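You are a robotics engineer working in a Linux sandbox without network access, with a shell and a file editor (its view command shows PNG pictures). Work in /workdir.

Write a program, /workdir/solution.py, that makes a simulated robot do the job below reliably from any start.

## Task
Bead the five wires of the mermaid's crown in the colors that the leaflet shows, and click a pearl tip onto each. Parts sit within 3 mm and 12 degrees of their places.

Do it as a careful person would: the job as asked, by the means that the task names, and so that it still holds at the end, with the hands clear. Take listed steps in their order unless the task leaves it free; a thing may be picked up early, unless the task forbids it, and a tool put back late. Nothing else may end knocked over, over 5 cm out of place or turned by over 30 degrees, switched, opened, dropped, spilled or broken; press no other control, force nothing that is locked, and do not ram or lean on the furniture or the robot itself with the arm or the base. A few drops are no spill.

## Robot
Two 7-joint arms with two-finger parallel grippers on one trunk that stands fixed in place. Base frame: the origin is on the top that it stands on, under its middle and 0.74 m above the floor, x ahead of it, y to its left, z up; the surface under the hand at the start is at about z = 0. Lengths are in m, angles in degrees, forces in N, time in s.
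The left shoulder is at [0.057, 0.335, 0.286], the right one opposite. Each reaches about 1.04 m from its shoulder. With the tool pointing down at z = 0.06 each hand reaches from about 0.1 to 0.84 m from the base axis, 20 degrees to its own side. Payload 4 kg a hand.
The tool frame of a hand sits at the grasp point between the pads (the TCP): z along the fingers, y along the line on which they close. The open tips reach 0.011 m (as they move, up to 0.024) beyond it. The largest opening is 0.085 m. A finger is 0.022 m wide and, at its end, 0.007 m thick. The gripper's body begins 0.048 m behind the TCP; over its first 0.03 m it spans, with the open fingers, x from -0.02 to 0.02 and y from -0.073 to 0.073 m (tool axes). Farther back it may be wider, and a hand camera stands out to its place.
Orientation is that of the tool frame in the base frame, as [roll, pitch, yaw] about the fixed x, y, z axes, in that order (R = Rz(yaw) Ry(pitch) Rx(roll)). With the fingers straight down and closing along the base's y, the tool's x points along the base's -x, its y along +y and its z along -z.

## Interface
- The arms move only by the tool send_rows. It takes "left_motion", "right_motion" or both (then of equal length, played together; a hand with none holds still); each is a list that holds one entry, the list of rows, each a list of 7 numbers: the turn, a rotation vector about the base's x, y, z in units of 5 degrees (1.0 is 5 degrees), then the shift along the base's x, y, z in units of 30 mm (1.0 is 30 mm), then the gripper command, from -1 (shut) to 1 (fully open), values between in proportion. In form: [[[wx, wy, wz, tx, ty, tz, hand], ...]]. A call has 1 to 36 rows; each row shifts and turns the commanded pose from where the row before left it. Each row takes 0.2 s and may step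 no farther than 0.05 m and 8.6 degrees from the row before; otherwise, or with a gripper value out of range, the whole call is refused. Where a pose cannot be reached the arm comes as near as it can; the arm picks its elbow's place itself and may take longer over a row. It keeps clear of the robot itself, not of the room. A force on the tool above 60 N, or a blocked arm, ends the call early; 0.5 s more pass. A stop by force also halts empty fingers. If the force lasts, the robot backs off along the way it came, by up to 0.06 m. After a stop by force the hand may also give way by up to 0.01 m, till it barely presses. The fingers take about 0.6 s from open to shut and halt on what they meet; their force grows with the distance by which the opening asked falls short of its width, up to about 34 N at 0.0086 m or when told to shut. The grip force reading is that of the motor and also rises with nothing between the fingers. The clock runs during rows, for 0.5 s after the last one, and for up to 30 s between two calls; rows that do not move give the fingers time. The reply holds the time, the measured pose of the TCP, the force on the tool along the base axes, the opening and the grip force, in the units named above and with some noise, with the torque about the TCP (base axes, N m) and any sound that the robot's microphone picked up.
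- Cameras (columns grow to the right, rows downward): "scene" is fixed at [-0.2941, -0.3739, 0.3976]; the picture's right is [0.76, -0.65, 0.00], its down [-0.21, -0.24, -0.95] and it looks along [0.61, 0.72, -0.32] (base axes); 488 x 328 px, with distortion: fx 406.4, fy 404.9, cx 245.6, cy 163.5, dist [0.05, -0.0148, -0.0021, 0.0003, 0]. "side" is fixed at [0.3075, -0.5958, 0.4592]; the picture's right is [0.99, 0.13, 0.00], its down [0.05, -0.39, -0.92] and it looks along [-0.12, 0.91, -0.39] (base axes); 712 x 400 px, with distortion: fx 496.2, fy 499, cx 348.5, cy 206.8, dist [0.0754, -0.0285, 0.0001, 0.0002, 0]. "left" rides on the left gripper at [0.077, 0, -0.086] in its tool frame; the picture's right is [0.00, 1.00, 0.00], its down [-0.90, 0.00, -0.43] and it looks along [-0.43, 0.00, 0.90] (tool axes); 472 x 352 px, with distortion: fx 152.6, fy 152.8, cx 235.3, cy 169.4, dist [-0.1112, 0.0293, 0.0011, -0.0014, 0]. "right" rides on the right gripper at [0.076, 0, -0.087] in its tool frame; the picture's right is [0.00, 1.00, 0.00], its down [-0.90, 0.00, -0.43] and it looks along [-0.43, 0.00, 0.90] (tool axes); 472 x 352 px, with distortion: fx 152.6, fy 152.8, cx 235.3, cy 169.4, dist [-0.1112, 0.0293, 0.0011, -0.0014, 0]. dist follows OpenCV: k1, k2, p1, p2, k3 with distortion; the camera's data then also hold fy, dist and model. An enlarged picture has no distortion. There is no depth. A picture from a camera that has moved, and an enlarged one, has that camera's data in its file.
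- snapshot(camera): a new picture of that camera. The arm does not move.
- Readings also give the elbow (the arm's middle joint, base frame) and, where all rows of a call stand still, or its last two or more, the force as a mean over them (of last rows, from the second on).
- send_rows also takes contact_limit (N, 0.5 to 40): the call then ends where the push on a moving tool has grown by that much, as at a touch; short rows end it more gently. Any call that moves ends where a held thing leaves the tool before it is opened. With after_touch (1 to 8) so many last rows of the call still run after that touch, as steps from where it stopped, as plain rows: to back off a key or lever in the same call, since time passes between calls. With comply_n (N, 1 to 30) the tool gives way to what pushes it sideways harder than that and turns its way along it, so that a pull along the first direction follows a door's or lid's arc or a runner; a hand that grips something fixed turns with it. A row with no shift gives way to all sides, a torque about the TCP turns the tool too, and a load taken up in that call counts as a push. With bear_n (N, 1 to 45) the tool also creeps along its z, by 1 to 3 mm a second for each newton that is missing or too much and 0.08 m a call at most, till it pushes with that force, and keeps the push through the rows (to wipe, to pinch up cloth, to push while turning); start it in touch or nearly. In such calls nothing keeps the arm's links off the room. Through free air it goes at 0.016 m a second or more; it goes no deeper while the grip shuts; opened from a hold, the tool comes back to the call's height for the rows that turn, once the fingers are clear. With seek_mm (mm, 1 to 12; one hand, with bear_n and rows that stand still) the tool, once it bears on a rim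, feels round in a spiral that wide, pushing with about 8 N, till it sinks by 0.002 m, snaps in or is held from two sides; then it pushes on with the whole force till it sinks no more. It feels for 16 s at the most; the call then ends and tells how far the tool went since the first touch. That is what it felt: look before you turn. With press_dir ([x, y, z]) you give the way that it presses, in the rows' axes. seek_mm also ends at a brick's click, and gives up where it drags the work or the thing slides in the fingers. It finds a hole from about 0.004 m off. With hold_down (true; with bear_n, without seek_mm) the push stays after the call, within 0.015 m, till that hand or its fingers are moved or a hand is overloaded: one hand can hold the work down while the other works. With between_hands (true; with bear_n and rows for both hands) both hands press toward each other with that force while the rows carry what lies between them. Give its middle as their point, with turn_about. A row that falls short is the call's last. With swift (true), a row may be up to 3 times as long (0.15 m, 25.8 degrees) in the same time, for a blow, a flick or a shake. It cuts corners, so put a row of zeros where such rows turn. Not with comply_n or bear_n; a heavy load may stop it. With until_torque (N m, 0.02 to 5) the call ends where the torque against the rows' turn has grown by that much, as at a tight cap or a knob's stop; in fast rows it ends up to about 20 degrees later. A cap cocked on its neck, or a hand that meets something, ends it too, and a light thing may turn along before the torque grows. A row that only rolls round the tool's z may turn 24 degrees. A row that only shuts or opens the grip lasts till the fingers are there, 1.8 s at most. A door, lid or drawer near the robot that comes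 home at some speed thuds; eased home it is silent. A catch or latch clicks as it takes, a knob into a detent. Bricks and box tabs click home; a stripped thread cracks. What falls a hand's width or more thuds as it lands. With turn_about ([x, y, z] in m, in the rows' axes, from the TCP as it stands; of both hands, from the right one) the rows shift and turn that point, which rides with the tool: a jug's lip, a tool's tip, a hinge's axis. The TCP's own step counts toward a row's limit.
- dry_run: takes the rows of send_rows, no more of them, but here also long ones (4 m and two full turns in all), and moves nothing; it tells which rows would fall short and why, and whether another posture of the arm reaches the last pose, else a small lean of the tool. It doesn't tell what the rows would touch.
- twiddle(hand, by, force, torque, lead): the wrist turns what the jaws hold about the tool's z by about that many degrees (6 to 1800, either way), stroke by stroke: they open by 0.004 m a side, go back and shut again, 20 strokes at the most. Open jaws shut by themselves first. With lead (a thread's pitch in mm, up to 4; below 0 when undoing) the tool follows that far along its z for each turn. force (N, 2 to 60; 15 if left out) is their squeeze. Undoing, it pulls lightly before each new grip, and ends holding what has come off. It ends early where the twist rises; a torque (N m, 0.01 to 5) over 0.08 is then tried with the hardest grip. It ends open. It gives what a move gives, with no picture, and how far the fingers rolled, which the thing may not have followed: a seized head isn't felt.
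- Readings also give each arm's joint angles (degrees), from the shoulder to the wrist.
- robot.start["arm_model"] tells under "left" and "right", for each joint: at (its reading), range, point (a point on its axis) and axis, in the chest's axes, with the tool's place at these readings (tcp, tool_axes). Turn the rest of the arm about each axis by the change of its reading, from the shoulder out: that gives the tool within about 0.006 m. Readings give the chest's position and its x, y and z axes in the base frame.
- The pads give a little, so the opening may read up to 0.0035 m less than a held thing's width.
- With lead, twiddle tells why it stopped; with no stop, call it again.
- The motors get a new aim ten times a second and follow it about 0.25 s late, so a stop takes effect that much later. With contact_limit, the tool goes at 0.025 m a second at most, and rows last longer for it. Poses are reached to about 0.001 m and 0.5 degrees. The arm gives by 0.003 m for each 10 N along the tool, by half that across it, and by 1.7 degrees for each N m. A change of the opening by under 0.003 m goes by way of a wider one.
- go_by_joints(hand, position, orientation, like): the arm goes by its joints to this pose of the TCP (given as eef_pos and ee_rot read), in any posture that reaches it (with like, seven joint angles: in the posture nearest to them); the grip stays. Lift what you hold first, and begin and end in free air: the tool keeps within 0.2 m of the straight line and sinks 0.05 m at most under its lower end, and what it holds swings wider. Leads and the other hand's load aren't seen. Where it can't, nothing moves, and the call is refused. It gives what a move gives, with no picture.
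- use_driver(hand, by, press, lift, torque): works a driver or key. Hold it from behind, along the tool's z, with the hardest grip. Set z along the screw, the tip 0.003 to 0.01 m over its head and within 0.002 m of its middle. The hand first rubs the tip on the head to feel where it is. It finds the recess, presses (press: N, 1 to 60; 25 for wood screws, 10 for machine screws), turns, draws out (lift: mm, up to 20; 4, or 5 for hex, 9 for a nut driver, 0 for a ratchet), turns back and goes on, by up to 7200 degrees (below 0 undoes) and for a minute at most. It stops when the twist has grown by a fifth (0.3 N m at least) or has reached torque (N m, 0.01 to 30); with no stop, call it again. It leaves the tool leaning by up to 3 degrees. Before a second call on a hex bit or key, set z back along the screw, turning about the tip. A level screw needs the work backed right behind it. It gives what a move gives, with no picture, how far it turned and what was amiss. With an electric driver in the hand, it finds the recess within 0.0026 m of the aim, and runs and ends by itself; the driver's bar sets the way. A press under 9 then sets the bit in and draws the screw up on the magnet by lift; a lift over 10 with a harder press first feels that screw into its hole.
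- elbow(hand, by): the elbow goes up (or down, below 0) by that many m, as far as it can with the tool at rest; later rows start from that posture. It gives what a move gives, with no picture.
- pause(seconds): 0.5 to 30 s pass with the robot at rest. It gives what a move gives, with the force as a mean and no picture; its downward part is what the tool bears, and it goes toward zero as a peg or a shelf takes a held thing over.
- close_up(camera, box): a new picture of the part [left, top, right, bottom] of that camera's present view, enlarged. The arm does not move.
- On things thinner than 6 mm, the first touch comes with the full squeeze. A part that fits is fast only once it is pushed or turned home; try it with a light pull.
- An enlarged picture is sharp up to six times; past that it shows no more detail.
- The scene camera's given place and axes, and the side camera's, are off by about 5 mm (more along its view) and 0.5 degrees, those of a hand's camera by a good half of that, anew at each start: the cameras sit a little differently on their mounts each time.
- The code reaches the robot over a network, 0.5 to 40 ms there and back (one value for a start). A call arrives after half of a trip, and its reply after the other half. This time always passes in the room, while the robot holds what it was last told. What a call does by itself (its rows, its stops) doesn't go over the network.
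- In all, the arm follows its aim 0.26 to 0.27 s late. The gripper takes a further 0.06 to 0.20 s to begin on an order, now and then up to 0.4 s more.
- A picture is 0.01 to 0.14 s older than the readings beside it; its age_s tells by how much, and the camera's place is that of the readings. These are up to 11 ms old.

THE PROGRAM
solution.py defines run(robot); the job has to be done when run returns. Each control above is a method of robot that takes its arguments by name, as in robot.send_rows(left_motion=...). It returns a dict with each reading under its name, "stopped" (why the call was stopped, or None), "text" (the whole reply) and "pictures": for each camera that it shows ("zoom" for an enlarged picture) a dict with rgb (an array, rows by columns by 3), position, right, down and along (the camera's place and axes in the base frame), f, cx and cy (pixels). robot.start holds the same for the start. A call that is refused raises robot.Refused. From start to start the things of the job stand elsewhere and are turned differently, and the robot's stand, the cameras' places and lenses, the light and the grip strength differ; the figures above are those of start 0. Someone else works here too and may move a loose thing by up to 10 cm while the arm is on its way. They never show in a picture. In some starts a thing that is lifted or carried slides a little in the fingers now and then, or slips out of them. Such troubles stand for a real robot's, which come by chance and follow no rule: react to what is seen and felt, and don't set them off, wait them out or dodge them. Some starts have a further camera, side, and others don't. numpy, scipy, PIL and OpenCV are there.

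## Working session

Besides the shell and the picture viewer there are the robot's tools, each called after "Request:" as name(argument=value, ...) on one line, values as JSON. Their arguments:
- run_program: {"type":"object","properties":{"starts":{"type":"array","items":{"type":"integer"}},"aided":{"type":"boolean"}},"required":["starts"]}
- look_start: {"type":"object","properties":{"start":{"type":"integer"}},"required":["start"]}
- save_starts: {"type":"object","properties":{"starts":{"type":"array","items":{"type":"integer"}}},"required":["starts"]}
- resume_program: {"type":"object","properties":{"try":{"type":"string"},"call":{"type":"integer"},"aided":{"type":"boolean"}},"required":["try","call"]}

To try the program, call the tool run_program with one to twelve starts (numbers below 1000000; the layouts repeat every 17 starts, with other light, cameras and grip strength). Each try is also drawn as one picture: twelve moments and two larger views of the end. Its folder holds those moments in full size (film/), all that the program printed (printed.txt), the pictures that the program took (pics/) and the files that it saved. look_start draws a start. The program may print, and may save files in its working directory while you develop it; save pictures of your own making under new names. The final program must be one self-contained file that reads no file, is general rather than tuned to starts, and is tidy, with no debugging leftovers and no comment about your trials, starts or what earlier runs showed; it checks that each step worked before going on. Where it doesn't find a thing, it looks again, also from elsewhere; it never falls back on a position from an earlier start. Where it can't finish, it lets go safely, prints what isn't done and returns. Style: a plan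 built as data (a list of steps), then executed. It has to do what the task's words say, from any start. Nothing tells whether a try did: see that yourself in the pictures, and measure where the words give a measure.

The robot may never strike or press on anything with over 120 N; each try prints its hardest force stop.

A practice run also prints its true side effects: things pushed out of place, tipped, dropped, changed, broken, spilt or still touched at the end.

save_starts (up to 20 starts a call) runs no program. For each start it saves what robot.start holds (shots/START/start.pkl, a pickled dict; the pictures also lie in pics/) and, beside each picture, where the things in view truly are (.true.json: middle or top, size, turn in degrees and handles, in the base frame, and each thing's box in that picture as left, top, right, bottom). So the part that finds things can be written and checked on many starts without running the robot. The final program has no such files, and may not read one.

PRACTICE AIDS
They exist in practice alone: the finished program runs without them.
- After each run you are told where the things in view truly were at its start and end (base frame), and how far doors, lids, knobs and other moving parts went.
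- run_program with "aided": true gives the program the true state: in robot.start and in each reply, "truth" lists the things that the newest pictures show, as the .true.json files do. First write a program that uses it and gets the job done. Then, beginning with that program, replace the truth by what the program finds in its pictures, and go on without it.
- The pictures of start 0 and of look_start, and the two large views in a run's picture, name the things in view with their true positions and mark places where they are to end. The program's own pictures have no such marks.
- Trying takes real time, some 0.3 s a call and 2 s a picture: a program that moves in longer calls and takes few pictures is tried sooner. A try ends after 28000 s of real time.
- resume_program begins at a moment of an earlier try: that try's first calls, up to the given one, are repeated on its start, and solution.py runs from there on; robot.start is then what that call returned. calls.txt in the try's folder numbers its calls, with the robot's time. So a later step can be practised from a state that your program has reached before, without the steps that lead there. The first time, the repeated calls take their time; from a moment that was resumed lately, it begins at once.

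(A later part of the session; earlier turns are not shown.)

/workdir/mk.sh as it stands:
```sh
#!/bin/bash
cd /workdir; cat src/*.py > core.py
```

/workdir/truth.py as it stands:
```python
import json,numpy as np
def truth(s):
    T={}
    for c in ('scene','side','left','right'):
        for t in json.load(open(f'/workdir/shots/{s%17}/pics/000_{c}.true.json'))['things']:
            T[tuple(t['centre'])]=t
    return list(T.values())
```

```bash
cd /workdir && cat src/h_job.py
```

```text
# ---------------------------------------------------------------- doing the job

LOOKOUTS = [Pose(0.3, y, 0.4, 0, 0) for y in (0.08, 0.28, -0.12)]
CROWN_VIEWS = [(0, 0, 0.15), (-80, 15, 0.13), (-80, -10, 0.09), (0, -20, 0.09), (0, 30, 0.09),
               (80, 0, 0.09), (80, 20, 0.15)]
TILES = lattice([0.19, -0.19], [0.17, -0.02, -0.21], [0.0])[:, [1, 0, 2]]
SEARCH_SHIFTS = [(0, 0, 0), *lattice([-0.09, 0.08], [0.09, -0.09], [0.0])]
PROBES = np.array([0, 0, -1.3, 1.3]) * MM
TRIAL_LIFT, SEATED = 8 * MM, (-4.5 * MM, 1.5 * MM)


class Job:
    """The steps of the job.  One arm works at a time while the other waits high up."""

    def __init__(self, robot):
        self.arms = self.left, self.right = Arm(robot, "left"), Arm(robot, "right")
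        self.room = Room(self.arms)
        self.planner = Planner(self.room)
        self.pattern, self.doubts = [], []
        self.last_place = None

    @property
    def holder(self):
        return next((arm for arm in self.arms if arm.held), None)

    # ---- getting about

    def travel(self, arm, goal, onward=None):
        """Go to a pose by a clear route, with the other arm parked.

        False if there is none, or if the arm could not go on from there to an onward pose.
        """
        def possible(legs):
            return arm.can_follow(legs + [[onward]] if onward else legs)

        if self.planner.busy not in (None, arm):
            self.park(self.planner.busy)
        self.planner.busy = arm
        obstacles = self.room.obstacles(other_than=arm)
        for legs in obstacles.hops(arm, arm.pose, goal)[:2]:
            if obstacles.joints_after(arm, arm.joints, legs, 0.07) is not None and possible(legs):
                arm.follow(legs)
                return True
        up, down = obstacles.leap(arm, goal) or (None, None)
        if down is None:
            return False
        if up:
            arm.follow(up)
        try:
            arm.swing_to(down[0][0])
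        except arm.robot.Refused:
            return False
        if not possible(down):
            return False
        arm.follow(down)
        return True

    def take_first(self, moves, purpose):
        """Go to the hover of the first move that can be made, and return that move."""
        failed = []
        for move in islice(moves, 100):
            if all(move.hover.remoteness(other.hover) > 0.015 for other in failed if other.arm is move.arm):
                if not move.arm.held:
                    move.arm.width = move.width
                if self.travel(move.arm, move.hover, move.pose):
                    return move
                failed.append(move)
        raise Mishap(f"there is no clear way to {purpose}")

    def park(self, arm):
        self.planner.busy = arm
        for swing in (-12, -25) if arm is self.left else (0, 12):
            if self.travel(arm, Pose(*(arm.shoulder + 0.36 * heading(swing))[:2], 0.66, swing, 45)):
                self.planner.busy = None
                return
        raise Mishap(f"the {arm.side} arm finds no way back")

    def raise_arms(self):
        """Both hands go up and towards the middle before they turn, as walls may be near."""
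        for arm, swing in ((self.right, 0), (self.left, -12)):
            arm.follow([[arm.pose, arm.pose._replace(z=max(arm.pose.z, 0.4))]])
            twist = np.clip(arm.polar(arm.pose)[2], -150, 150)
            arm.swing_to(Pose(*(arm.shoulder + 0.34 * heading(swing))[:2], 0.4, swing + twist, 0))
        self.park(self.right)

    def withdraw(self):
        """Put down whatever is still held and take the hands well away."""
        if self.holder:
            self.put_aside(self.holder)
        if self.planner.busy:
            self.park(self.planner.busy)

    # ---- finding things

    def calibrate(self, arm, near):
        """Measure the crown from several sides, which also sets the arm's camera right."""
        middle = np.array([near[0], near[1], 0.05])
        between_pads = np.array([0, 0, 17 * MM])
        nominal, sight, views = arm.mount, unit(between_pads - arm.mount.origin), []
        for twist, pitch, far in CROWN_VIEWS:
            yaw = bearing(middle - arm.shoulder) + twist
            pose = Pose.placing(between_pads + far * sight, middle, yaw, pitch)
            if arm.strain(pose) < np.inf and self.travel(arm, pose):
                views.append(arm.look(middle, (0.13 + far) / 0.06))
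        least = 0.6
        for depth in (0, -4 * MM, 4 * MM) if len(views) > 2 else ():
            change = [0, 0, depth, 0, 0, 0]
            found = measure_crown([view.from_mount(change) for view in views], middle)
            if found.score > least:
                least, self.room.crown, arm.calibrated = found.score, found.frame, True
                arm.mount = nominal.nudged(change).nudged(found.mount_change)
            if least > 0.72:
                break
        return arm.calibrated

    def find_crown(self):
        views = []
        for lookout in LOOKOUTS:
            if self.travel(self.left, lookout):
                views.append(self.left.look_wide())
                near = spot_crown(views)
                if near is not None:
                    self.room.wall = find_wall(views[-1], near) or self.room.wall
                    self.room.leaflet = find_leaflet(views[-1], near).frame
                    if self.calibrate(self.left, near):
                        return
        raise Mishap("the crown is not to be seen")

    def view_leaflet(self, aside):
        """Find the leaflet and the wall; returns a view of the leaflet, or None."""
        crown = self.room.crown.origin
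        if not self.travel(self.left, Pose(crown[0] + 0.05, crown[1] - 0.03 + aside, 0.38, 0, 25)):
            return None
        wide = self.left.look_wide()
        self.room.wall = find_wall(wide, crown) or self.room.wall
        found = find_leaflet(wide, crown)
        close = self.left.look(found.frame.outer([0, PANEL[1], 0]), 2.0)
        found = refine_leaflet([wide, close], found.frame)
        if found.score < 0.4:
            return None
        self.room.leaflet = found.frame
        return close

    def read_leaflet(self):
        for aside in (0.0, -0.05, 0.05):
            view = self.view_leaflet(aside)
            if view:
                leaflet = self.room.leaflet
                views = [self.left.look(panel_points(leaflet, panel, 0.01).mean((0, 1)), 4.0)
                         if aside else view for panel in BEAD_PANELS]
                self.pattern = read_pattern([new_beads(view, leaflet, panel)
                                             for view, panel in zip(views, BEAD_PANELS)])
                if self.pattern:
                    return
        raise Mishap("the leaflet cannot be read")

    def survey(self, point, floors=(0.0, STAND_HEIGHT, CUSHION_HEIGHT)):
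        """Look down on the table round a point and note what lies there."""
        arm = self.take_first(self.planner.overlooks(point), "look over the table").arm
        for aside in (-0.1, 0.1):
            self.room.take_in(arm.look(np.array([point[0], point[1] + aside, 0]), 4.5), arm.white, floors)

    def survey_table(self):
        crown = self.room.crown.origin
        for tile in TILES:
            if tile[1] < 0 and not (self.right.calibrated or self.calibrate(self.right, crown)):
                raise Mishap("the right hand's camera does not see the crown")
            self.survey(crown + tile, floors=[0.0])

    def seek(self, kind):
        """The likeliest part of a kind; the table is searched again if none is known."""
        def doubts(part):
            return sum(apart(part.middle, place) < 0.012 for place in self.doubts)

        def trust(part):
            arm = self.planner.busy
            return part.score - 0.2 * doubts(part) - (0.4 * apart(part.middle, arm.shoulder) if arm else 0)

        places = (self.room.crown.origin + shift + tile for shift, tile in product(SEARCH_SHIFTS, TILES))
        while not (known := [part for part in self.room.parts if part.kind is kind and doubts(part) < 4]):
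            place = next(places, None)
            if place is None:
                raise Trouble(f"no {kind.name} is to be found")
            with suppress(Mishap):
                self.survey(place)
        return max(known, key=trust)

    def look_closely(self, arm, point, earlier, obstacles, zoom=6.0):
        """A view of a point from another side than the earlier ones."""
        self.take_first(self.planner.vantages(arm, point, earlier, obstacles), "look closely")
        return arm.look(point, zoom)

    def inspect(self, arm, part):
        """Measure a loose part from two sides, or three if that leaves doubt."""
        obstacles, views = self.room.obstacles(but=part), []
        for _ in range(2):
            views.append(self.look_closely(arm, part.middle, views, obstacles))
        found = measure_part(views, part)
        if 0.3 < found.score < 0.52:
            with suppress(Mishap):
                views.append(self.look_closely(arm, found.middle, views, obstacles))
                found = measure_part(views, found)
        kinds = [kind_by_colour(view, found.middle, arm.white) for view in views]
        if found.score < 0.42 or part.kind not in kinds:
            raise Mishap(f"the {part.kind.name} is not where it was")
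        part.frame = found.frame

    def check_place(self, arm, part):
        """A last look at a part before the fingers go down to it, unless something hides it."""
        view = arm.look(part.middle)
        if (self.room.obstacles(but=part).shows(view.camera.origin, part.middle)
                and not is_seen(view, part, arm.white, 0.25)):
            raise Mishap(f"the {part.kind.name} has been moved")

    @staticmethod
    def check_hold(arm):
        found = measure_held(arm.look(arm.tool.outer(arm.held.middle)), arm.tool, arm.held)
        if found.score < 0.3:
            raise Mishap(f"the {found.kind.name} does not show between the fingertips")
        arm.held = found

    def check_crown(self, arm, wire):
        """See how the crown stands now; False if the arm had to go elsewhere for that."""
        end, views = self.room.on_wire(wire, WIRE_LENGTHS[wire]), []
        while len(views) < 4:
            views.append(self.look_closely(arm, end, views, self.room.obstacles(bare_wire=wire), 3.0)
                         if views else arm.look(end, 3.0))
            views[-1].cover(arm.own_bulk())
            found = track_crown(views[-1], self.room.crown, self.room.stacks)
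            if found.score > 0.4:
                self.room.crown = found.frame
                return len(views) == 1
        raise Mishap("the crown does not show clearly")

    def sits_on(self, wire, kind):
        """Whether a part is seen on a wire, right on top of those that were there before."""
        def place():
            return self.room.on_wire(wire, self.room.stack_height(wire) + kind.height / 2)

        arm, views = self.planner.busy, []
        while len(views) < 3:
            if views or arm.pose.z > place()[2] + 0.12 or apart(arm.pose, place()) > 0.03:
                views.append(self.look_closely(arm, place(), views, self.room.obstacles(bare_wire=wire)))
                self.check_crown(arm, wire)
            else:
                views.append(arm.look(place()))
            if is_seen(views[-1], Part(kind, Frame(place(), np.eye(3))), arm.white, 0.42):
                return True
        return False

    # ---- handling parts

    @staticmethod
    def close_on(grasp, part):
        """Go down to a part, shut the fingers on it and come back to the hover."""
        arm, name = grasp.arm, part.kind.name
        if arm.feel_towards(grasp.pose, 4):
            arm.move(arm.pose.raised(MM))
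        try:
            if arm.pose.z - grasp.pose.z > MAT_HEIGHT + 2 * MM:
                raise Mishap(f"the fingers did not get down to the {name}")
            middle = arm.tool.inner(part.middle) * [1, 0, 1]
            arm.set_width(0)
            if not 8 * MM < arm.opening < thickness(grasp.held) + 3 * MM:
                arm.set_width(max(grasp.width, arm.opening + 4 * MM))
                raise Mishap(f"the fingers did not close on the {name}")
            arm.held, arm.grip = Part(part.kind, Frame(middle, grasp.held.frame.axes)), arm.opening
        finally:
            arm.move(grasp.hover)

    def fetch(self, kind, wire, slack):
        """Pick up a part of a kind; False if the grip is only good for moving it.

        A part that holds the fingers apart by more than the slack sits askew between them.
        """
        part = self.seek(kind)
        self.last_place = part.middle
        self.doubts.append(part.middle)
        likely = next(self.planner.grasps(part, wire), None)
        handy = min(self.arms, key=lambda arm: abs(apart(arm.shoulder, part.middle) - 0.4))
        self.inspect(likely.arm if likely else handy, part)
        grasp = self.take_first(self.planner.grasps(part, wire), f"the {kind.name}")
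        self.planner.failed_grasps.append(grasp.pose)
        self.check_place(grasp.arm, part)
        self.close_on(grasp, part)
        self.room.parts.remove(part)
        self.doubts.pop()
        self.planner.failed_grasps.pop()
        return not grasp.rough and -3 * MM < grasp.arm.grip - thickness(grasp.held) < slack

    def bring(self, arm, wire):
        """Carry the held part over its wire, or over a free spot if it needs a better grip."""
        spots, shows_well = self.planner.resting_places(wire, arm.pose), True
        for _ in range(6):
            self.check_hold(arm)
            to_go = arm.tool.outer(arm.held.middle) - self.room.on_wire(wire, WIRE_LENGTHS[wire])
            if shows_well and np.linalg.norm(to_go) < HEADROOM + 0.03:
                shows_well = self.check_crown(arm, wire)
            outlets = self.planner.outlets(arm, arm.held, wire, arm.pose, self.room.obstacles(), spots)
            move = next(outlets, None)
            if move and arm.pose.remoteness(move.hover) < ARRIVED:
                return move
            self.take_first(chain([move] if move else [], outlets), f"put down the {arm.held.kind.name}")
        raise Mishap(f"the {arm.held.kind.name} does not keep still in the fingers")

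    def let_go(self, move):
        """Open the fingers and go back up; returns the part as it was left."""
        arm = move.arm
        part, arm.held, arm.grip = arm.held.carried_by(arm.tool), None, None
        self.last_place = part.middle
        arm.set_width(move.width)
        arm.move(arm.pose._replace(z=max(move.hover.z - 8 * MM, arm.pose.z + 0.03)))
        return part

    def set_down(self, move):
        arm = move.arm
        arm.move(move.hover)
        if not arm.feel_towards(move.pose.raised(8 * MM), 3, 4 * MM):
            arm.feel_towards(move.pose.raised(-2 * MM), 3, 1.2 * MM)
        if arm.stopped:
            arm.move(arm.pose.raised(MM))
        part = self.let_go(move)
        self.room.parts.append(replace(part, score=2.0) if part.tilt > 30
                               else Part(part.kind, Frame(part.middle, np.eye(3)), 2.0))

    def put_aside(self, arm):
        """Empty the hand just over a free spot, also if the part is wedged higher up in it."""
        spots = self.planner.resting_places(len(WIRE_FEET) // 2, arm.pose)
        moves = self.planner.set_downs(arm, arm.held, arm.pose, self.room.obstacles(), spots)
        self.set_down(self.take_first(moves, "a free spot"))

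    @staticmethod
    def slide_on(arm, home, entry):
        """Lower a bead along its wire; False if it meets the wire's end at the entry instead."""
        arm.feel_towards(home, 6)
        return arm.pose.z < entry - 7 * MM

    @staticmethod
    def click_on(arm, home, entry):
        """Press a pearl tip onto its wire; False if it does not click."""
        arm.feel_towards(home.raised(-8 * MM), 14, 1.5 * MM)
        if not arm.heard_click and home.z - 3 * MM < arm.pose.z < entry - 1.5 * MM:
            arm.feel_towards(home.raised(-12 * MM), 24, 1.5 * MM)
        return arm.heard_click

    def draw_off(self, arm, wire):
        """Draw the held part off its wire; False, and down again, if the crown comes along."""
        crown, start = self.room.crown, arm.pose
        arm.move(start.raised(TRIAL_LIFT))
        view = arm.look(self.room.on_wire(wire, WIRE_LENGTHS[wire]), 3.0)
        view.cover(arm.own_bulk())
        stayed, rose = (track_crown(view, Frame(crown.origin + rise * UP, crown.axes), self.room.stacks)
                        for rise in (0, TRIAL_LIFT))
        if rose.score > stayed.score:
            arm.feel_towards(start, 3, 1.5 * MM)
        return rose.score <= stayed.score

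    def press_home(self, wire):
        """Press with a fingertip on a wire's pearl tip and feel its height; False if none is there."""
        move = self.take_first(self.planner.pressings(wire), "press on the pearl tip")
        for force in (14, 24):
            move.arm.feel_towards(move.pose.raised(-0.8 * MM * force), force, 2 * MM)
            excess = move.arm.pose.z - move.pose.z
            if excess < SEATED[1]:
                break
        move.arm.move(move.hover)
        if excess >= SEATED[1]:
            raise Mishap(f"the pearl tip stands {excess / MM:.0f} mm too high")
        return excess > SEATED[0]

    def put_on(self, move, wire, probe):
        """Put the held part on its wire, aiming off by the probe; False if it does not go on."""
        arm, entry = move.arm, move.hover.z - HEADROOM
        home = move.pose.shifted(probe * heading(move.pose.yaw))
        go_on = self.click_on if arm.held.kind is PEARL_TIP else self.slide_on
        arm.move(home._replace(z=entry + 6 * MM))
        try:
            if not go_on(arm, home, entry) and self.draw_off(arm, wire):
                arm.move(arm.pose._replace(z=move.hover.z))
                return False
        except Mishap as mishap:
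            print(f"On the wire, {mishap}.")
        self.let_go(move)
        return True

    def thread(self, arm, wire):
        """Put the held part on its wire; False if it needs a better grip."""
        for probe in PROBES:
            move = self.bring(arm, wire)
            if not move.onto_wire:
                self.set_down(move)
                break
            if self.put_on(move, wire, probe):
                return True
        return False

    def deliver(self, wire, kind):
        """Get a part to its wire, by way of the table if it needs another grip or the other hand."""
        for slack in np.linspace(0.6 * MM, 2 * MM, 5):
            if self.holder:
                self.put_aside(self.holder)
            if self.fetch(kind, wire, slack) and self.thread(self.holder, wire):
                return
        raise Mishap(f"the {kind.name} is not to be had in a good grip")

    def is_mounted(self, wire, kind):
        """Whether the part last let go is on the wire: a bead seen there, a tip felt to be home."""
        if self.last_place is None or apart(self.last_place, self.room.on_wire(wire, 0)) > 0.02:
            return False
        if kind is not PEARL_TIP:
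            return self.sits_on(wire, kind)
        return self.press_home(wire) or (self.sits_on(wire, kind) and self.press_home(wire))

    def mount(self, wire, kind):
        """Put a part on a wire, unless an earlier attempt has left it there after all."""
        if not self.is_mounted(wire, kind):
            self.deliver(wire, kind)
            if not self.is_mounted(wire, kind):
                raise Mishap(f"the {kind.name} is not on wire {wire + 1}")
        self.room.stacks[wire].append(kind)
        self.last_place = None

    def back_off(self, arm):
        """Draw the hand back a little, upwards or along its fingers, whichever leaves more room."""
        obstacles = self.room.obstacles()
        poses = [arm.pose.shifted(0.025 * way) for way in (UP, -arm.tool.axes[:, 2])]
        arm.move(max(poses, key=lambda pose: min(obstacles.clearance(arm, pose, arm.opening), 5 * MM)))

    def recover(self):
        """After a mishap: get the fingers clear and empty, and see anew what lies where."""
        arm, place = self.planner.busy, self.last_place
        if arm and arm.held:
            place = self.last_place = arm.carried_to
        if arm and arm.pose.z < 0.15:
            self.back_off(arm)
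        if self.holder:
            self.put_aside(self.holder)
            self.survey(self.last_place)
            self.last_place = place
        if place is not None:
            self.survey(place)
```

```bash
cd /workdir && cat t_base.py t_one.py && head -60 t_plan3.py && cat dev.py | head -80
```

```text
from t_leaf import *
from truth import truth
import time,sys,copy
store=pickle.load(open('v/leaf.pkl','rb'))
K={k.name:k for k in BEADS+[PEARL_TIP]}
PAT=[(0,0),(1,1),(2,2),(3,1),(4,0),(1,2),(2,1),(3,2),(1,0),(2,2),(3,0),(2,3)]
PAT=[(w,BEADS[k]) for w,k in PAT]+[(w,PEARL_TIP) for w in range(5)]
class Fake:
    Refused=KeyError
    def __init__(s,start):
        s.start=start; s.L={a:Linkage(start['arm_model'][a]) for a in('left','right')}
        s.q={a:np.array(start[a+'_joint angles'],float) for a in s.L}; s.op={a:0.085 for a in s.L}; s.t=0; s.leaps=0; s.log=[]
    def reply(s):
        r={'stopped':None,'text':''}
        for a,L in s.L.items():
            t,p,_=L.place(s.q[a]); r.update({a+'_eef_pos':t.origin,a+'_ee_rot':Rotation.from_matrix(t.axes).as_euler('xyz',degrees=True),a+'_opening':s.op[a],a+'_elbow':p[3],a+'_joint angles':s.q[a]})
        return r
    def dry_run(s,**k): return {'text':''}
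    def send_rows(s,**k):
        for a,L in s.L.items():
            for row in k.get(a+'_motion',[[]])[0]:
                t=L.place(s.q[a])[0]; row=np.array(row)
                for h in (.5,1): s.q[a]=L.approach(s.q[a],Frame(t.origin+h*row[3:6]*.03,turn(h*row[:3]*5)@t.axes))
                s.op[a]=(row[6]+1)*.0425; s.t+=.2; s.log.append((a,s.q[a]))
        s.t+=.5
        return s.reply()
    def go_by_joints(s,hand,position,orientation,like):
        s.t+=1+abs(np.array(like)-s.q[hand]).max()/60; s.q[hand]=np.array(like); s.leaps+=1
        return s.reply()
def build(s):
    V,A,C=views(f'runs/009_start{s}',{'left':mount(s)}); T=[v for v in V if 4<v.zoom<4.4 and v.pose.z>0.3 and abs(v.pose.pitch)<5]
    c,LF,W=store[s]; room=Room((A['left'],A['right'])); room.crown=Frame(c,turn([0,0,171])); room.leaflet=LF; room.wall=W
    for v in T: room.take_in(v,A[v.side].white,[0.0])
    return room

import os
if os.path.exists('v/rooms.pkl'): RB=pickle.load(open('v/rooms.pkl','rb'))
else:
    RB={}
    for n,s in (('A',0),('B',4),('3',3)):
        b=build(s); RB[n]=dict(crown=tuple(b.crown),leaflet=tuple(b.leaflet),wall=tuple(b.wall),coloured=b.coloured,bare=b.bare)
    pickle.dump(RB,open('v/rooms.pkl','wb'))
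def fresh(s):
    b=RB['3' if s==3 else 'B' if s in(4,5,7,13,14) else 'A']
    rb=Fake(pickle.load(open(f'shots/{s}/start.pkl','rb'))); J=Job(rb); room=J.room
    J.raise_arms(); J.park(J.left)
    room.crown,room.leaflet,room.wall=(Frame(*b[k]) for k in('crown','leaflet','wall')); room.coloured,room.bare=b['coloured'],b['bare']
    J.left.calibrated=J.right.calibrated=True
    return J
from t_base import *
J=fresh(4); room=J.room; room.crown=Frame(np.array([.3263,-.0673,.04]),turn([0,0,171]))
f=open('/workdir/runs/029_start208/calls.pkl','rb'); i=-1
room.stacks=[[BEADS[0]],[BEADS[1],BEADS[2],BEADS[0]],[BEADS[2],BEADS[1],BEADS[2]],[BEADS[1],BEADS[2]],[BEADS[0]]]
try:
    while i<480:
        n,k,r=pickle.load(f); i+=1
        if i>403 and n=='close_up':
            v=View(r['pictures']['zoom'])
            if v.camera.origin[2]>.4 and v.camera.origin[0]<.3:
                room.parts=[]; room.take_in(v,getattr(J,k['camera']).white,[0.0]); print(i,np.round(v.camera.origin,2),[(p.kind.name[:2],*np.round(p.middle[:2],3).tolist(),round(float(p.score),2)) for p in room.parts])
except EOFError: pass
from t_leaf import *
from truth import truth
import time,sys,copy
store=pickle.load(open('v/leaf.pkl','rb'))
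K={k.name:k for k in BEADS+[PEARL_TIP]}
PAT=[(0,0),(1,1),(2,2),(3,1),(4,0),(1,2),(2,1),(3,2),(1,0),(2,2),(3,0),(2,3)]
PAT=[(w,BEADS[k]) for w,k in PAT]+[(w,PEARL_TIP) for w in range(5)]
class Fake:
    Refused=KeyError
    def __init__(s,start):
        s.start=start; s.L={a:Linkage(start['arm_model'][a]) for a in('left','right')}
        s.q={a:np.array(start[a+'_joint angles'],float) for a in s.L}; s.op={a:0.085 for a in s.L}; s.t=0; s.leaps=0; s.log=[]
    def reply(s):
        r={'stopped':None,'text':''}
        for a,L in s.L.items():
            t,p,_=L.place(s.q[a]); r.update({a+'_eef_pos':t.origin,a+'_ee_rot':Rotation.from_matrix(t.axes).as_euler('xyz',degrees=True),a+'_opening':s.op[a],a+'_elbow':p[3],a+'_joint angles':s.q[a]})
        return r
    def dry_run(s,**k): return {'text':''}
    def send_rows(s,**k):
        for a,L in s.L.items():
            for row in k.get(a+'_motion',[[]])[0]:
                t=L.place(s.q[a])[0]; row=np.array(row)
                for h in (.5,1): s.q[a]=L.approach(s.q[a],Frame(t.origin+h*row[3:6]*.03,turn(h*row[:3]*5)@t.axes))
                s.op[a]=(row[6]+1)*.0425; s.t+=.2; s.log.append((a,s.q[a]))
        s.t+=.5
        return s.reply()
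    def go_by_joints(s,hand,position,orientation,like):
        s.t+=1+abs(np.array(like)-s.q[hand]).max()/60; s.q[hand]=np.array(like); s.leaps+=1
        return s.reply()
def build(s):
    V,A,C=views(f'runs/009_start{s}',{'left':mount(s)}); T=[v for v in V if 4<v.zoom<4.4 and v.pose.z>0.3 and abs(v.pose.pitch)<5]
    c,LF,W=store[s]; room=Room((A['left'],A['right'])); room.crown=Frame(c,turn([0,0,171])); room.leaflet=LF; room.wall=W
    for v in T: room.take_in(v,A[v.side].white,[0.0])
    return room
rng=np.random.default_rng(int(sys.argv[1]))
base={'A':build(0),'B':build(4),'3':build(3)}
import core
def tr(job,a,p,o=None):
    n=a.robot.leaps; ok=_tr(job,a,p,o)
    if not ok: job.note.append(f'NO{a.side[0]}{np.round(p,2)}')
    elif a.robot.leaps>n: job.note.append('^')
    return ok
_tr=Job.travel; Job.travel=tr
for s in map(int,sys.argv[2:]) if len(sys.argv)>2 else range(17):
    b=base['3' if s==3 else 'B' if s in(4,5,7,13,14) else 'A']
    rb=Fake(pickle.load(open(f'shots/{s}/start.pkl','rb'))); J=Job(rb); J.note=[]; room=J.room; P=J.planner
    def flush():
        o=''.join(J.note); J.note.clear(); return o
    t0=time.time(); J.raise_arms(); J.travel(J.left,LOOKOUTS[0]); out=['init'+flush()]
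    room.leaflet,room.wall=b.leaflet,b.wall
    def cal(arm):
        middle=np.array([*b.crown.origin[:2],.05]); bp=np.array([0,0,17*MM]); sight=unit(bp-arm.mount.origin); n=0
        for twist,pitch,far in CROWN_VIEWS:
            pose=Pose.placing(bp+far*sight,middle,bearing(middle-arm.shoulder)+twist,pitch)
            n+=bool(arm.strain(pose)<np.inf and J.travel(arm,pose))
        arm.calibrated=True; room.crown=b.crown; out.append(f'cal{n}'+flush())
    cal(J.left); c=room.crown.origin; J.travel(J.left,Pose(c[0]+.05,c[1]-.03,.38,0,25))
    for tile in TILES:
        if tile[1]<0 and not J.right.calibrated: cal(J.right)
        J.take_first(P.overlooks(c+tile),'x')


# ---- development harness
import pickle as _pk, time as _tm, traceback as _tb, sys as _sys, re as _re
_out=None
def log(*a):
    print(*[np.round(x,4) if isinstance(x,(np.ndarray,float,tuple)) else x for x in a],file=_out or _sys.stdout,flush=True)
class _Proxy:
    def __init__(s,robot):
        s._r=robot; s.start=robot.start; s.Refused=robot.Refused; s._f=open('calls.pkl','wb'); _pk.dump(('start',{},dict(robot.start)),s._f); s.n=0; s.t=0; s.last=robot.start; s._truth={}
    def __getattr__(s,name):
        def call(**k):
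            try: r=getattr(s._r,name)(**k)
            except s.Refused as e: log(f'[{s.n}] REFUSED',name,str(e)[:250]); raise
            _pk.dump((name,k,dict(r)),s._f); s._f.flush(); s.n+=1; s.t=r.get('time_s',s.t)
            if 'left_eef_pos' in r and name!='dry_run': s.last=r
            if r.get('truth') and name in('close_up','snapshot'):
                T=r['truth']
                T=T if isinstance(T,list) else T.get('things',[])
                s._truth={i:t for i,t in enumerate(T) if isinstance(t,dict) and 'centre' in t}
            if r.get('stopped') and 'as much as was asked' not in r['stopped']: log(f'[{s.n}] STOP',r['stopped'])
            for m in _re.findall(r'heard[^\n]*',r.get('text','')): log(f'[{s.n}]',m)
            if name=='elbow': log(f'[{s.n}] ELBOW',k)
            if name=='dry_run' and 'fall short' in r['text']: log(f'[{s.n}] DRY',r['text'][:250].replace('\n',' '))
            return r
        return call
def _wrap(fn):
    def run(robot):
        global _out,ROBOT
        _out=open('out.txt','w'); ROBOT=_Proxy(robot); t=_tm.time()
        try: fn(ROBOT)
        except Exception: _tb.print_exc(file=_out); print('CRASH',_tb.format_exc()[-300:])
        import resource
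        log('END calls',ROBOT.n,'sim',ROBOT.t,'wall',_tm.time()-t,'cpu',_tm.process_time(),'MB',resource.getrusage(0).ru_maxrss//1024)
    return run
```

```bash
cd /workdir && cat spy.py | head -90; (timeout 500 python t_plan3.py 5 0 4 2>&1 | cut -c1-900 | tail -8)
```

```text
# ---- development logging
def _truths():
    return getattr(ROBOT,'_truth',{})
def _near_truth(p):
    best=None
    for t in _truths().values():
        d=np.array(t['centre'])-p
        if best is None or np.linalg.norm(d)<np.linalg.norm(best[1]): best=(t,d)
    return '' if best is None else f"truth {best[0].get('name')} err {np.round(-best[1]*1e3,1)}"
def _P(p): return '(%.3f %.3f %.3f y%.0f p%.0f)'%tuple(p)
def _spy(cls,name,before=None,after=None):
    f=getattr(cls,name) if cls else globals()[name]
    def g(*a,**k):
        if before: log(f'[{ROBOT.n} {ROBOT.t:.0f}s]',name,before(*a,**k))
        try: r=f(*a,**k)
        except Exception as e:
            if not getattr(e,'_seen',0): e._seen=1; log(f'[{ROBOT.n} {ROBOT.t:.0f}s] !!',name,repr(e))
            raise
        if after:
            try: s=after(r,*a)
            except Exception as e: s='logfail '+repr(e)
            if s: log(f'[{ROBOT.n} {ROBOT.t:.0f}s]   ',name,s)
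        return r
    if cls: setattr(cls,name,g)
    else: globals()[name]=g
def _arm(a):
    w=a.elbow_for(a.pose); q=ROBOT.last.get(a.side+'_joint angles')
    return f"{a.side[0]} {_P(a.pose)} elbow {-1 if w is None else np.linalg.norm(w-a.elbow)*1e3:.0f} q{[int(x) for x in q]}"
def _H(h): return f"{h.kind.name} at {np.round(h.middle*1e3,1)} ax {np.round(h.axis,2)} s{h.score:.2f}"
for _n in ('raise_arms','find_crown','read_leaflet','survey_table','recover'): _spy(Job,_n,lambda *a:'')
_spy(Job,'mount',lambda s,w,k:f'======== {k.name} wire {w}')
_spy(Job,'travel',None,lambda r,s,a,g,*x:('' if r else 'NO ROUTE '+_P(g)+' from ')+_arm(a))
_spy(None,'measure_crown',None,lambda r,*a:f'{np.round(r.frame.origin*1e3,1)} az {bearing(r.frame.axes[:,0]):.1f} s{r.score:.2f} mount {np.round(r.mount_change*[1e3,1e3,1e3,1,1,1],2)}')
_spy(Job,'survey',None,lambda r,s,*p:str(sorted(x.kind.name[:2] for x in s.room.parts)))
_spy(None,'read_pattern',None,lambda r,*a:str(r and [(w,k.name[:2]) for w,k in r]))
_spy(None,'measure_part',None,lambda r,v,g:f'{len(v)} views {_H(r)} tilt {r.tilt:.0f} moved {np.round((r.middle-g.middle)*1e3,1)} {_near_truth(r.middle)}')
_spy(None,'measure_held',None,lambda r,v,t,h:f'{_H(r)} change {np.round((r.middle-h.middle)*1e3,1)} {_near_truth(t.outer(r.middle))}')
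_spy(Job,'take_first',None,lambda r,s,m,p:'' if p.startswith('look') else f'{p}: cost {r.cost:.2f} {_P(r.pose)} w{r.width*1e3:.0f} wire={r.onto_wire}')
_spy(Arm,'feel_towards',None,lambda r,a,g,l,*x:f"lim {l} touch {r} off {np.round((a.pose.tcp-g.tcp)*1e3,1)} F{ROBOT.last.get(a.side+'_wrist_force')} {'SNAP' if a.heard_click else ''}")
_spy(Arm,'set_width',None,lambda r,a,w:f'{w*1e3:.1f} -> {a.opening*1e3:.1f}')
_spy(Job,'sits_on',None,lambda r,*a:str(r))
_spy(Job,'fetch'); _spy(Job,'bring'); _spy(Job,'put_on',None,lambda r,s,m,w,p:f'{r} probe {p*1e3}'); _spy(Job,'put_aside',lambda *a:''); _spy(Job,'check_hold'); Job.check_hold=staticmethod(Job.check_hold); _spy(Job,'deliver')
_spy(Arm,'swing_to',None,lambda r,a,p:f'{_arm(a)} want {[int(x) for x in a.posture(p)]}')
_fit=fit
def fit(*a,**k):
    global _LF
    _LF=_fit(*a,**k); return _LF
def _tc(r,v,c,st):
    f=_LF.frame; pts=f.outer(crown_outline(f.inner(v.camera.origin),st)[0]); sh=v.sample(v.open,v.project(pts)[None]).mean()
    return f"{'ok' if r.score>.4 else 'UNCLEAR'} z{c.origin[2]*1e3:.0f} {np.round(f.origin[:2]*1e3,1)} az {bearing(f.axes[:,0]):.1f} shown {sh:.2f} rel {_LF.score/sh:.2f} moved {np.round((f.origin-c.origin)[:2]*1e3,1)} {wrap(bearing(f.axes[:,0])-bearing(c.axes[:,0])):.1f}"
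_spy(None,'track_crown',None,_tc); _spy(Job,'inspect'); _spy(Job,'press_home',lambda *a:''); _spy(Job,'close_on'); Job.close_on=staticmethod(Job.close_on)
_settle_part=settle_part
def settle_part(views,guess,shifts,leeway):
    r=_settle_part(views,guess,shifts,leeway)
    if leeway[0]==0.5*MM: log('        seen',_H(r),'off',np.round((r.middle-guess.middle)*1e3,1),_near_truth(r.middle))
    return r
_spy(Job,'draw_off',None,lambda r,*a:str(r))
_spy(Job,'check_place')
_ph=Job.press_home
def _press(s,w):
    r=_ph(s,w); log('   PRESS wire',w,r); return r
Job.press_home=_press
_ft=Arm.feel_towards
def _feel(a,g,l,pace=2.5*MM):
    r=_ft(a,g,l,pace)
    if a.width==0 and not a.held: log('   FELT',a.side[0],l,'excess %.1f'%((a.pose.z-g.z)*1e3-0.8*l),'touch',r,'SNAP' if a.heard_click else '')
    return r
Arm.feel_towards=_feel
_co=Job.click_on; _cnt=[0]
def _click(arm,home,entry):
    _cnt[0]+=1
    if INJECT and _cnt[0] in (1,3):
        arm.feel_towards(home.raised(3.5*MM),2,1*MM); log('   SOFT at %.1f'%((arm.pose.z-home.z)*1e3),arm.heard_click); return True
    return _co(arm,home,entry)
Job.click_on=staticmethod(_click)
INJECT=False
run=_wrap(run)
0 97s sim483 init cal6 cal5^^^ survey puR0 teR0 yeR0 te^R-16 pu^R0 yeR0 te^^L-16 ye^R0 puL-8 yeL-8 puL0 pi^L-8 peR0 pe^^R-10>62T16>(5.6)^R0 peR0 pe^^L0 end
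4 32s sim439 init cal7^^ cal7^^^ survey puR-32 teR-8 ye^L0 teL0 puL-16 yeL-8 te^^L0 yeL0 puL0 ye^^R0 pu^L0 piL0 peR0 peL0 peL0 peL0 end
```

```bash
cd /workdir && ./mk.sh && python lint.py; cp core.py solution.py && cp core.py final_v3.py && wc -l solution.py && grep -nE "truth|pickle|open\(|INJECT|#.*(start [0-9]|run [0-9]|trial)" solution.py | head
```

```text
unused run 1960
1965 solution.py
```

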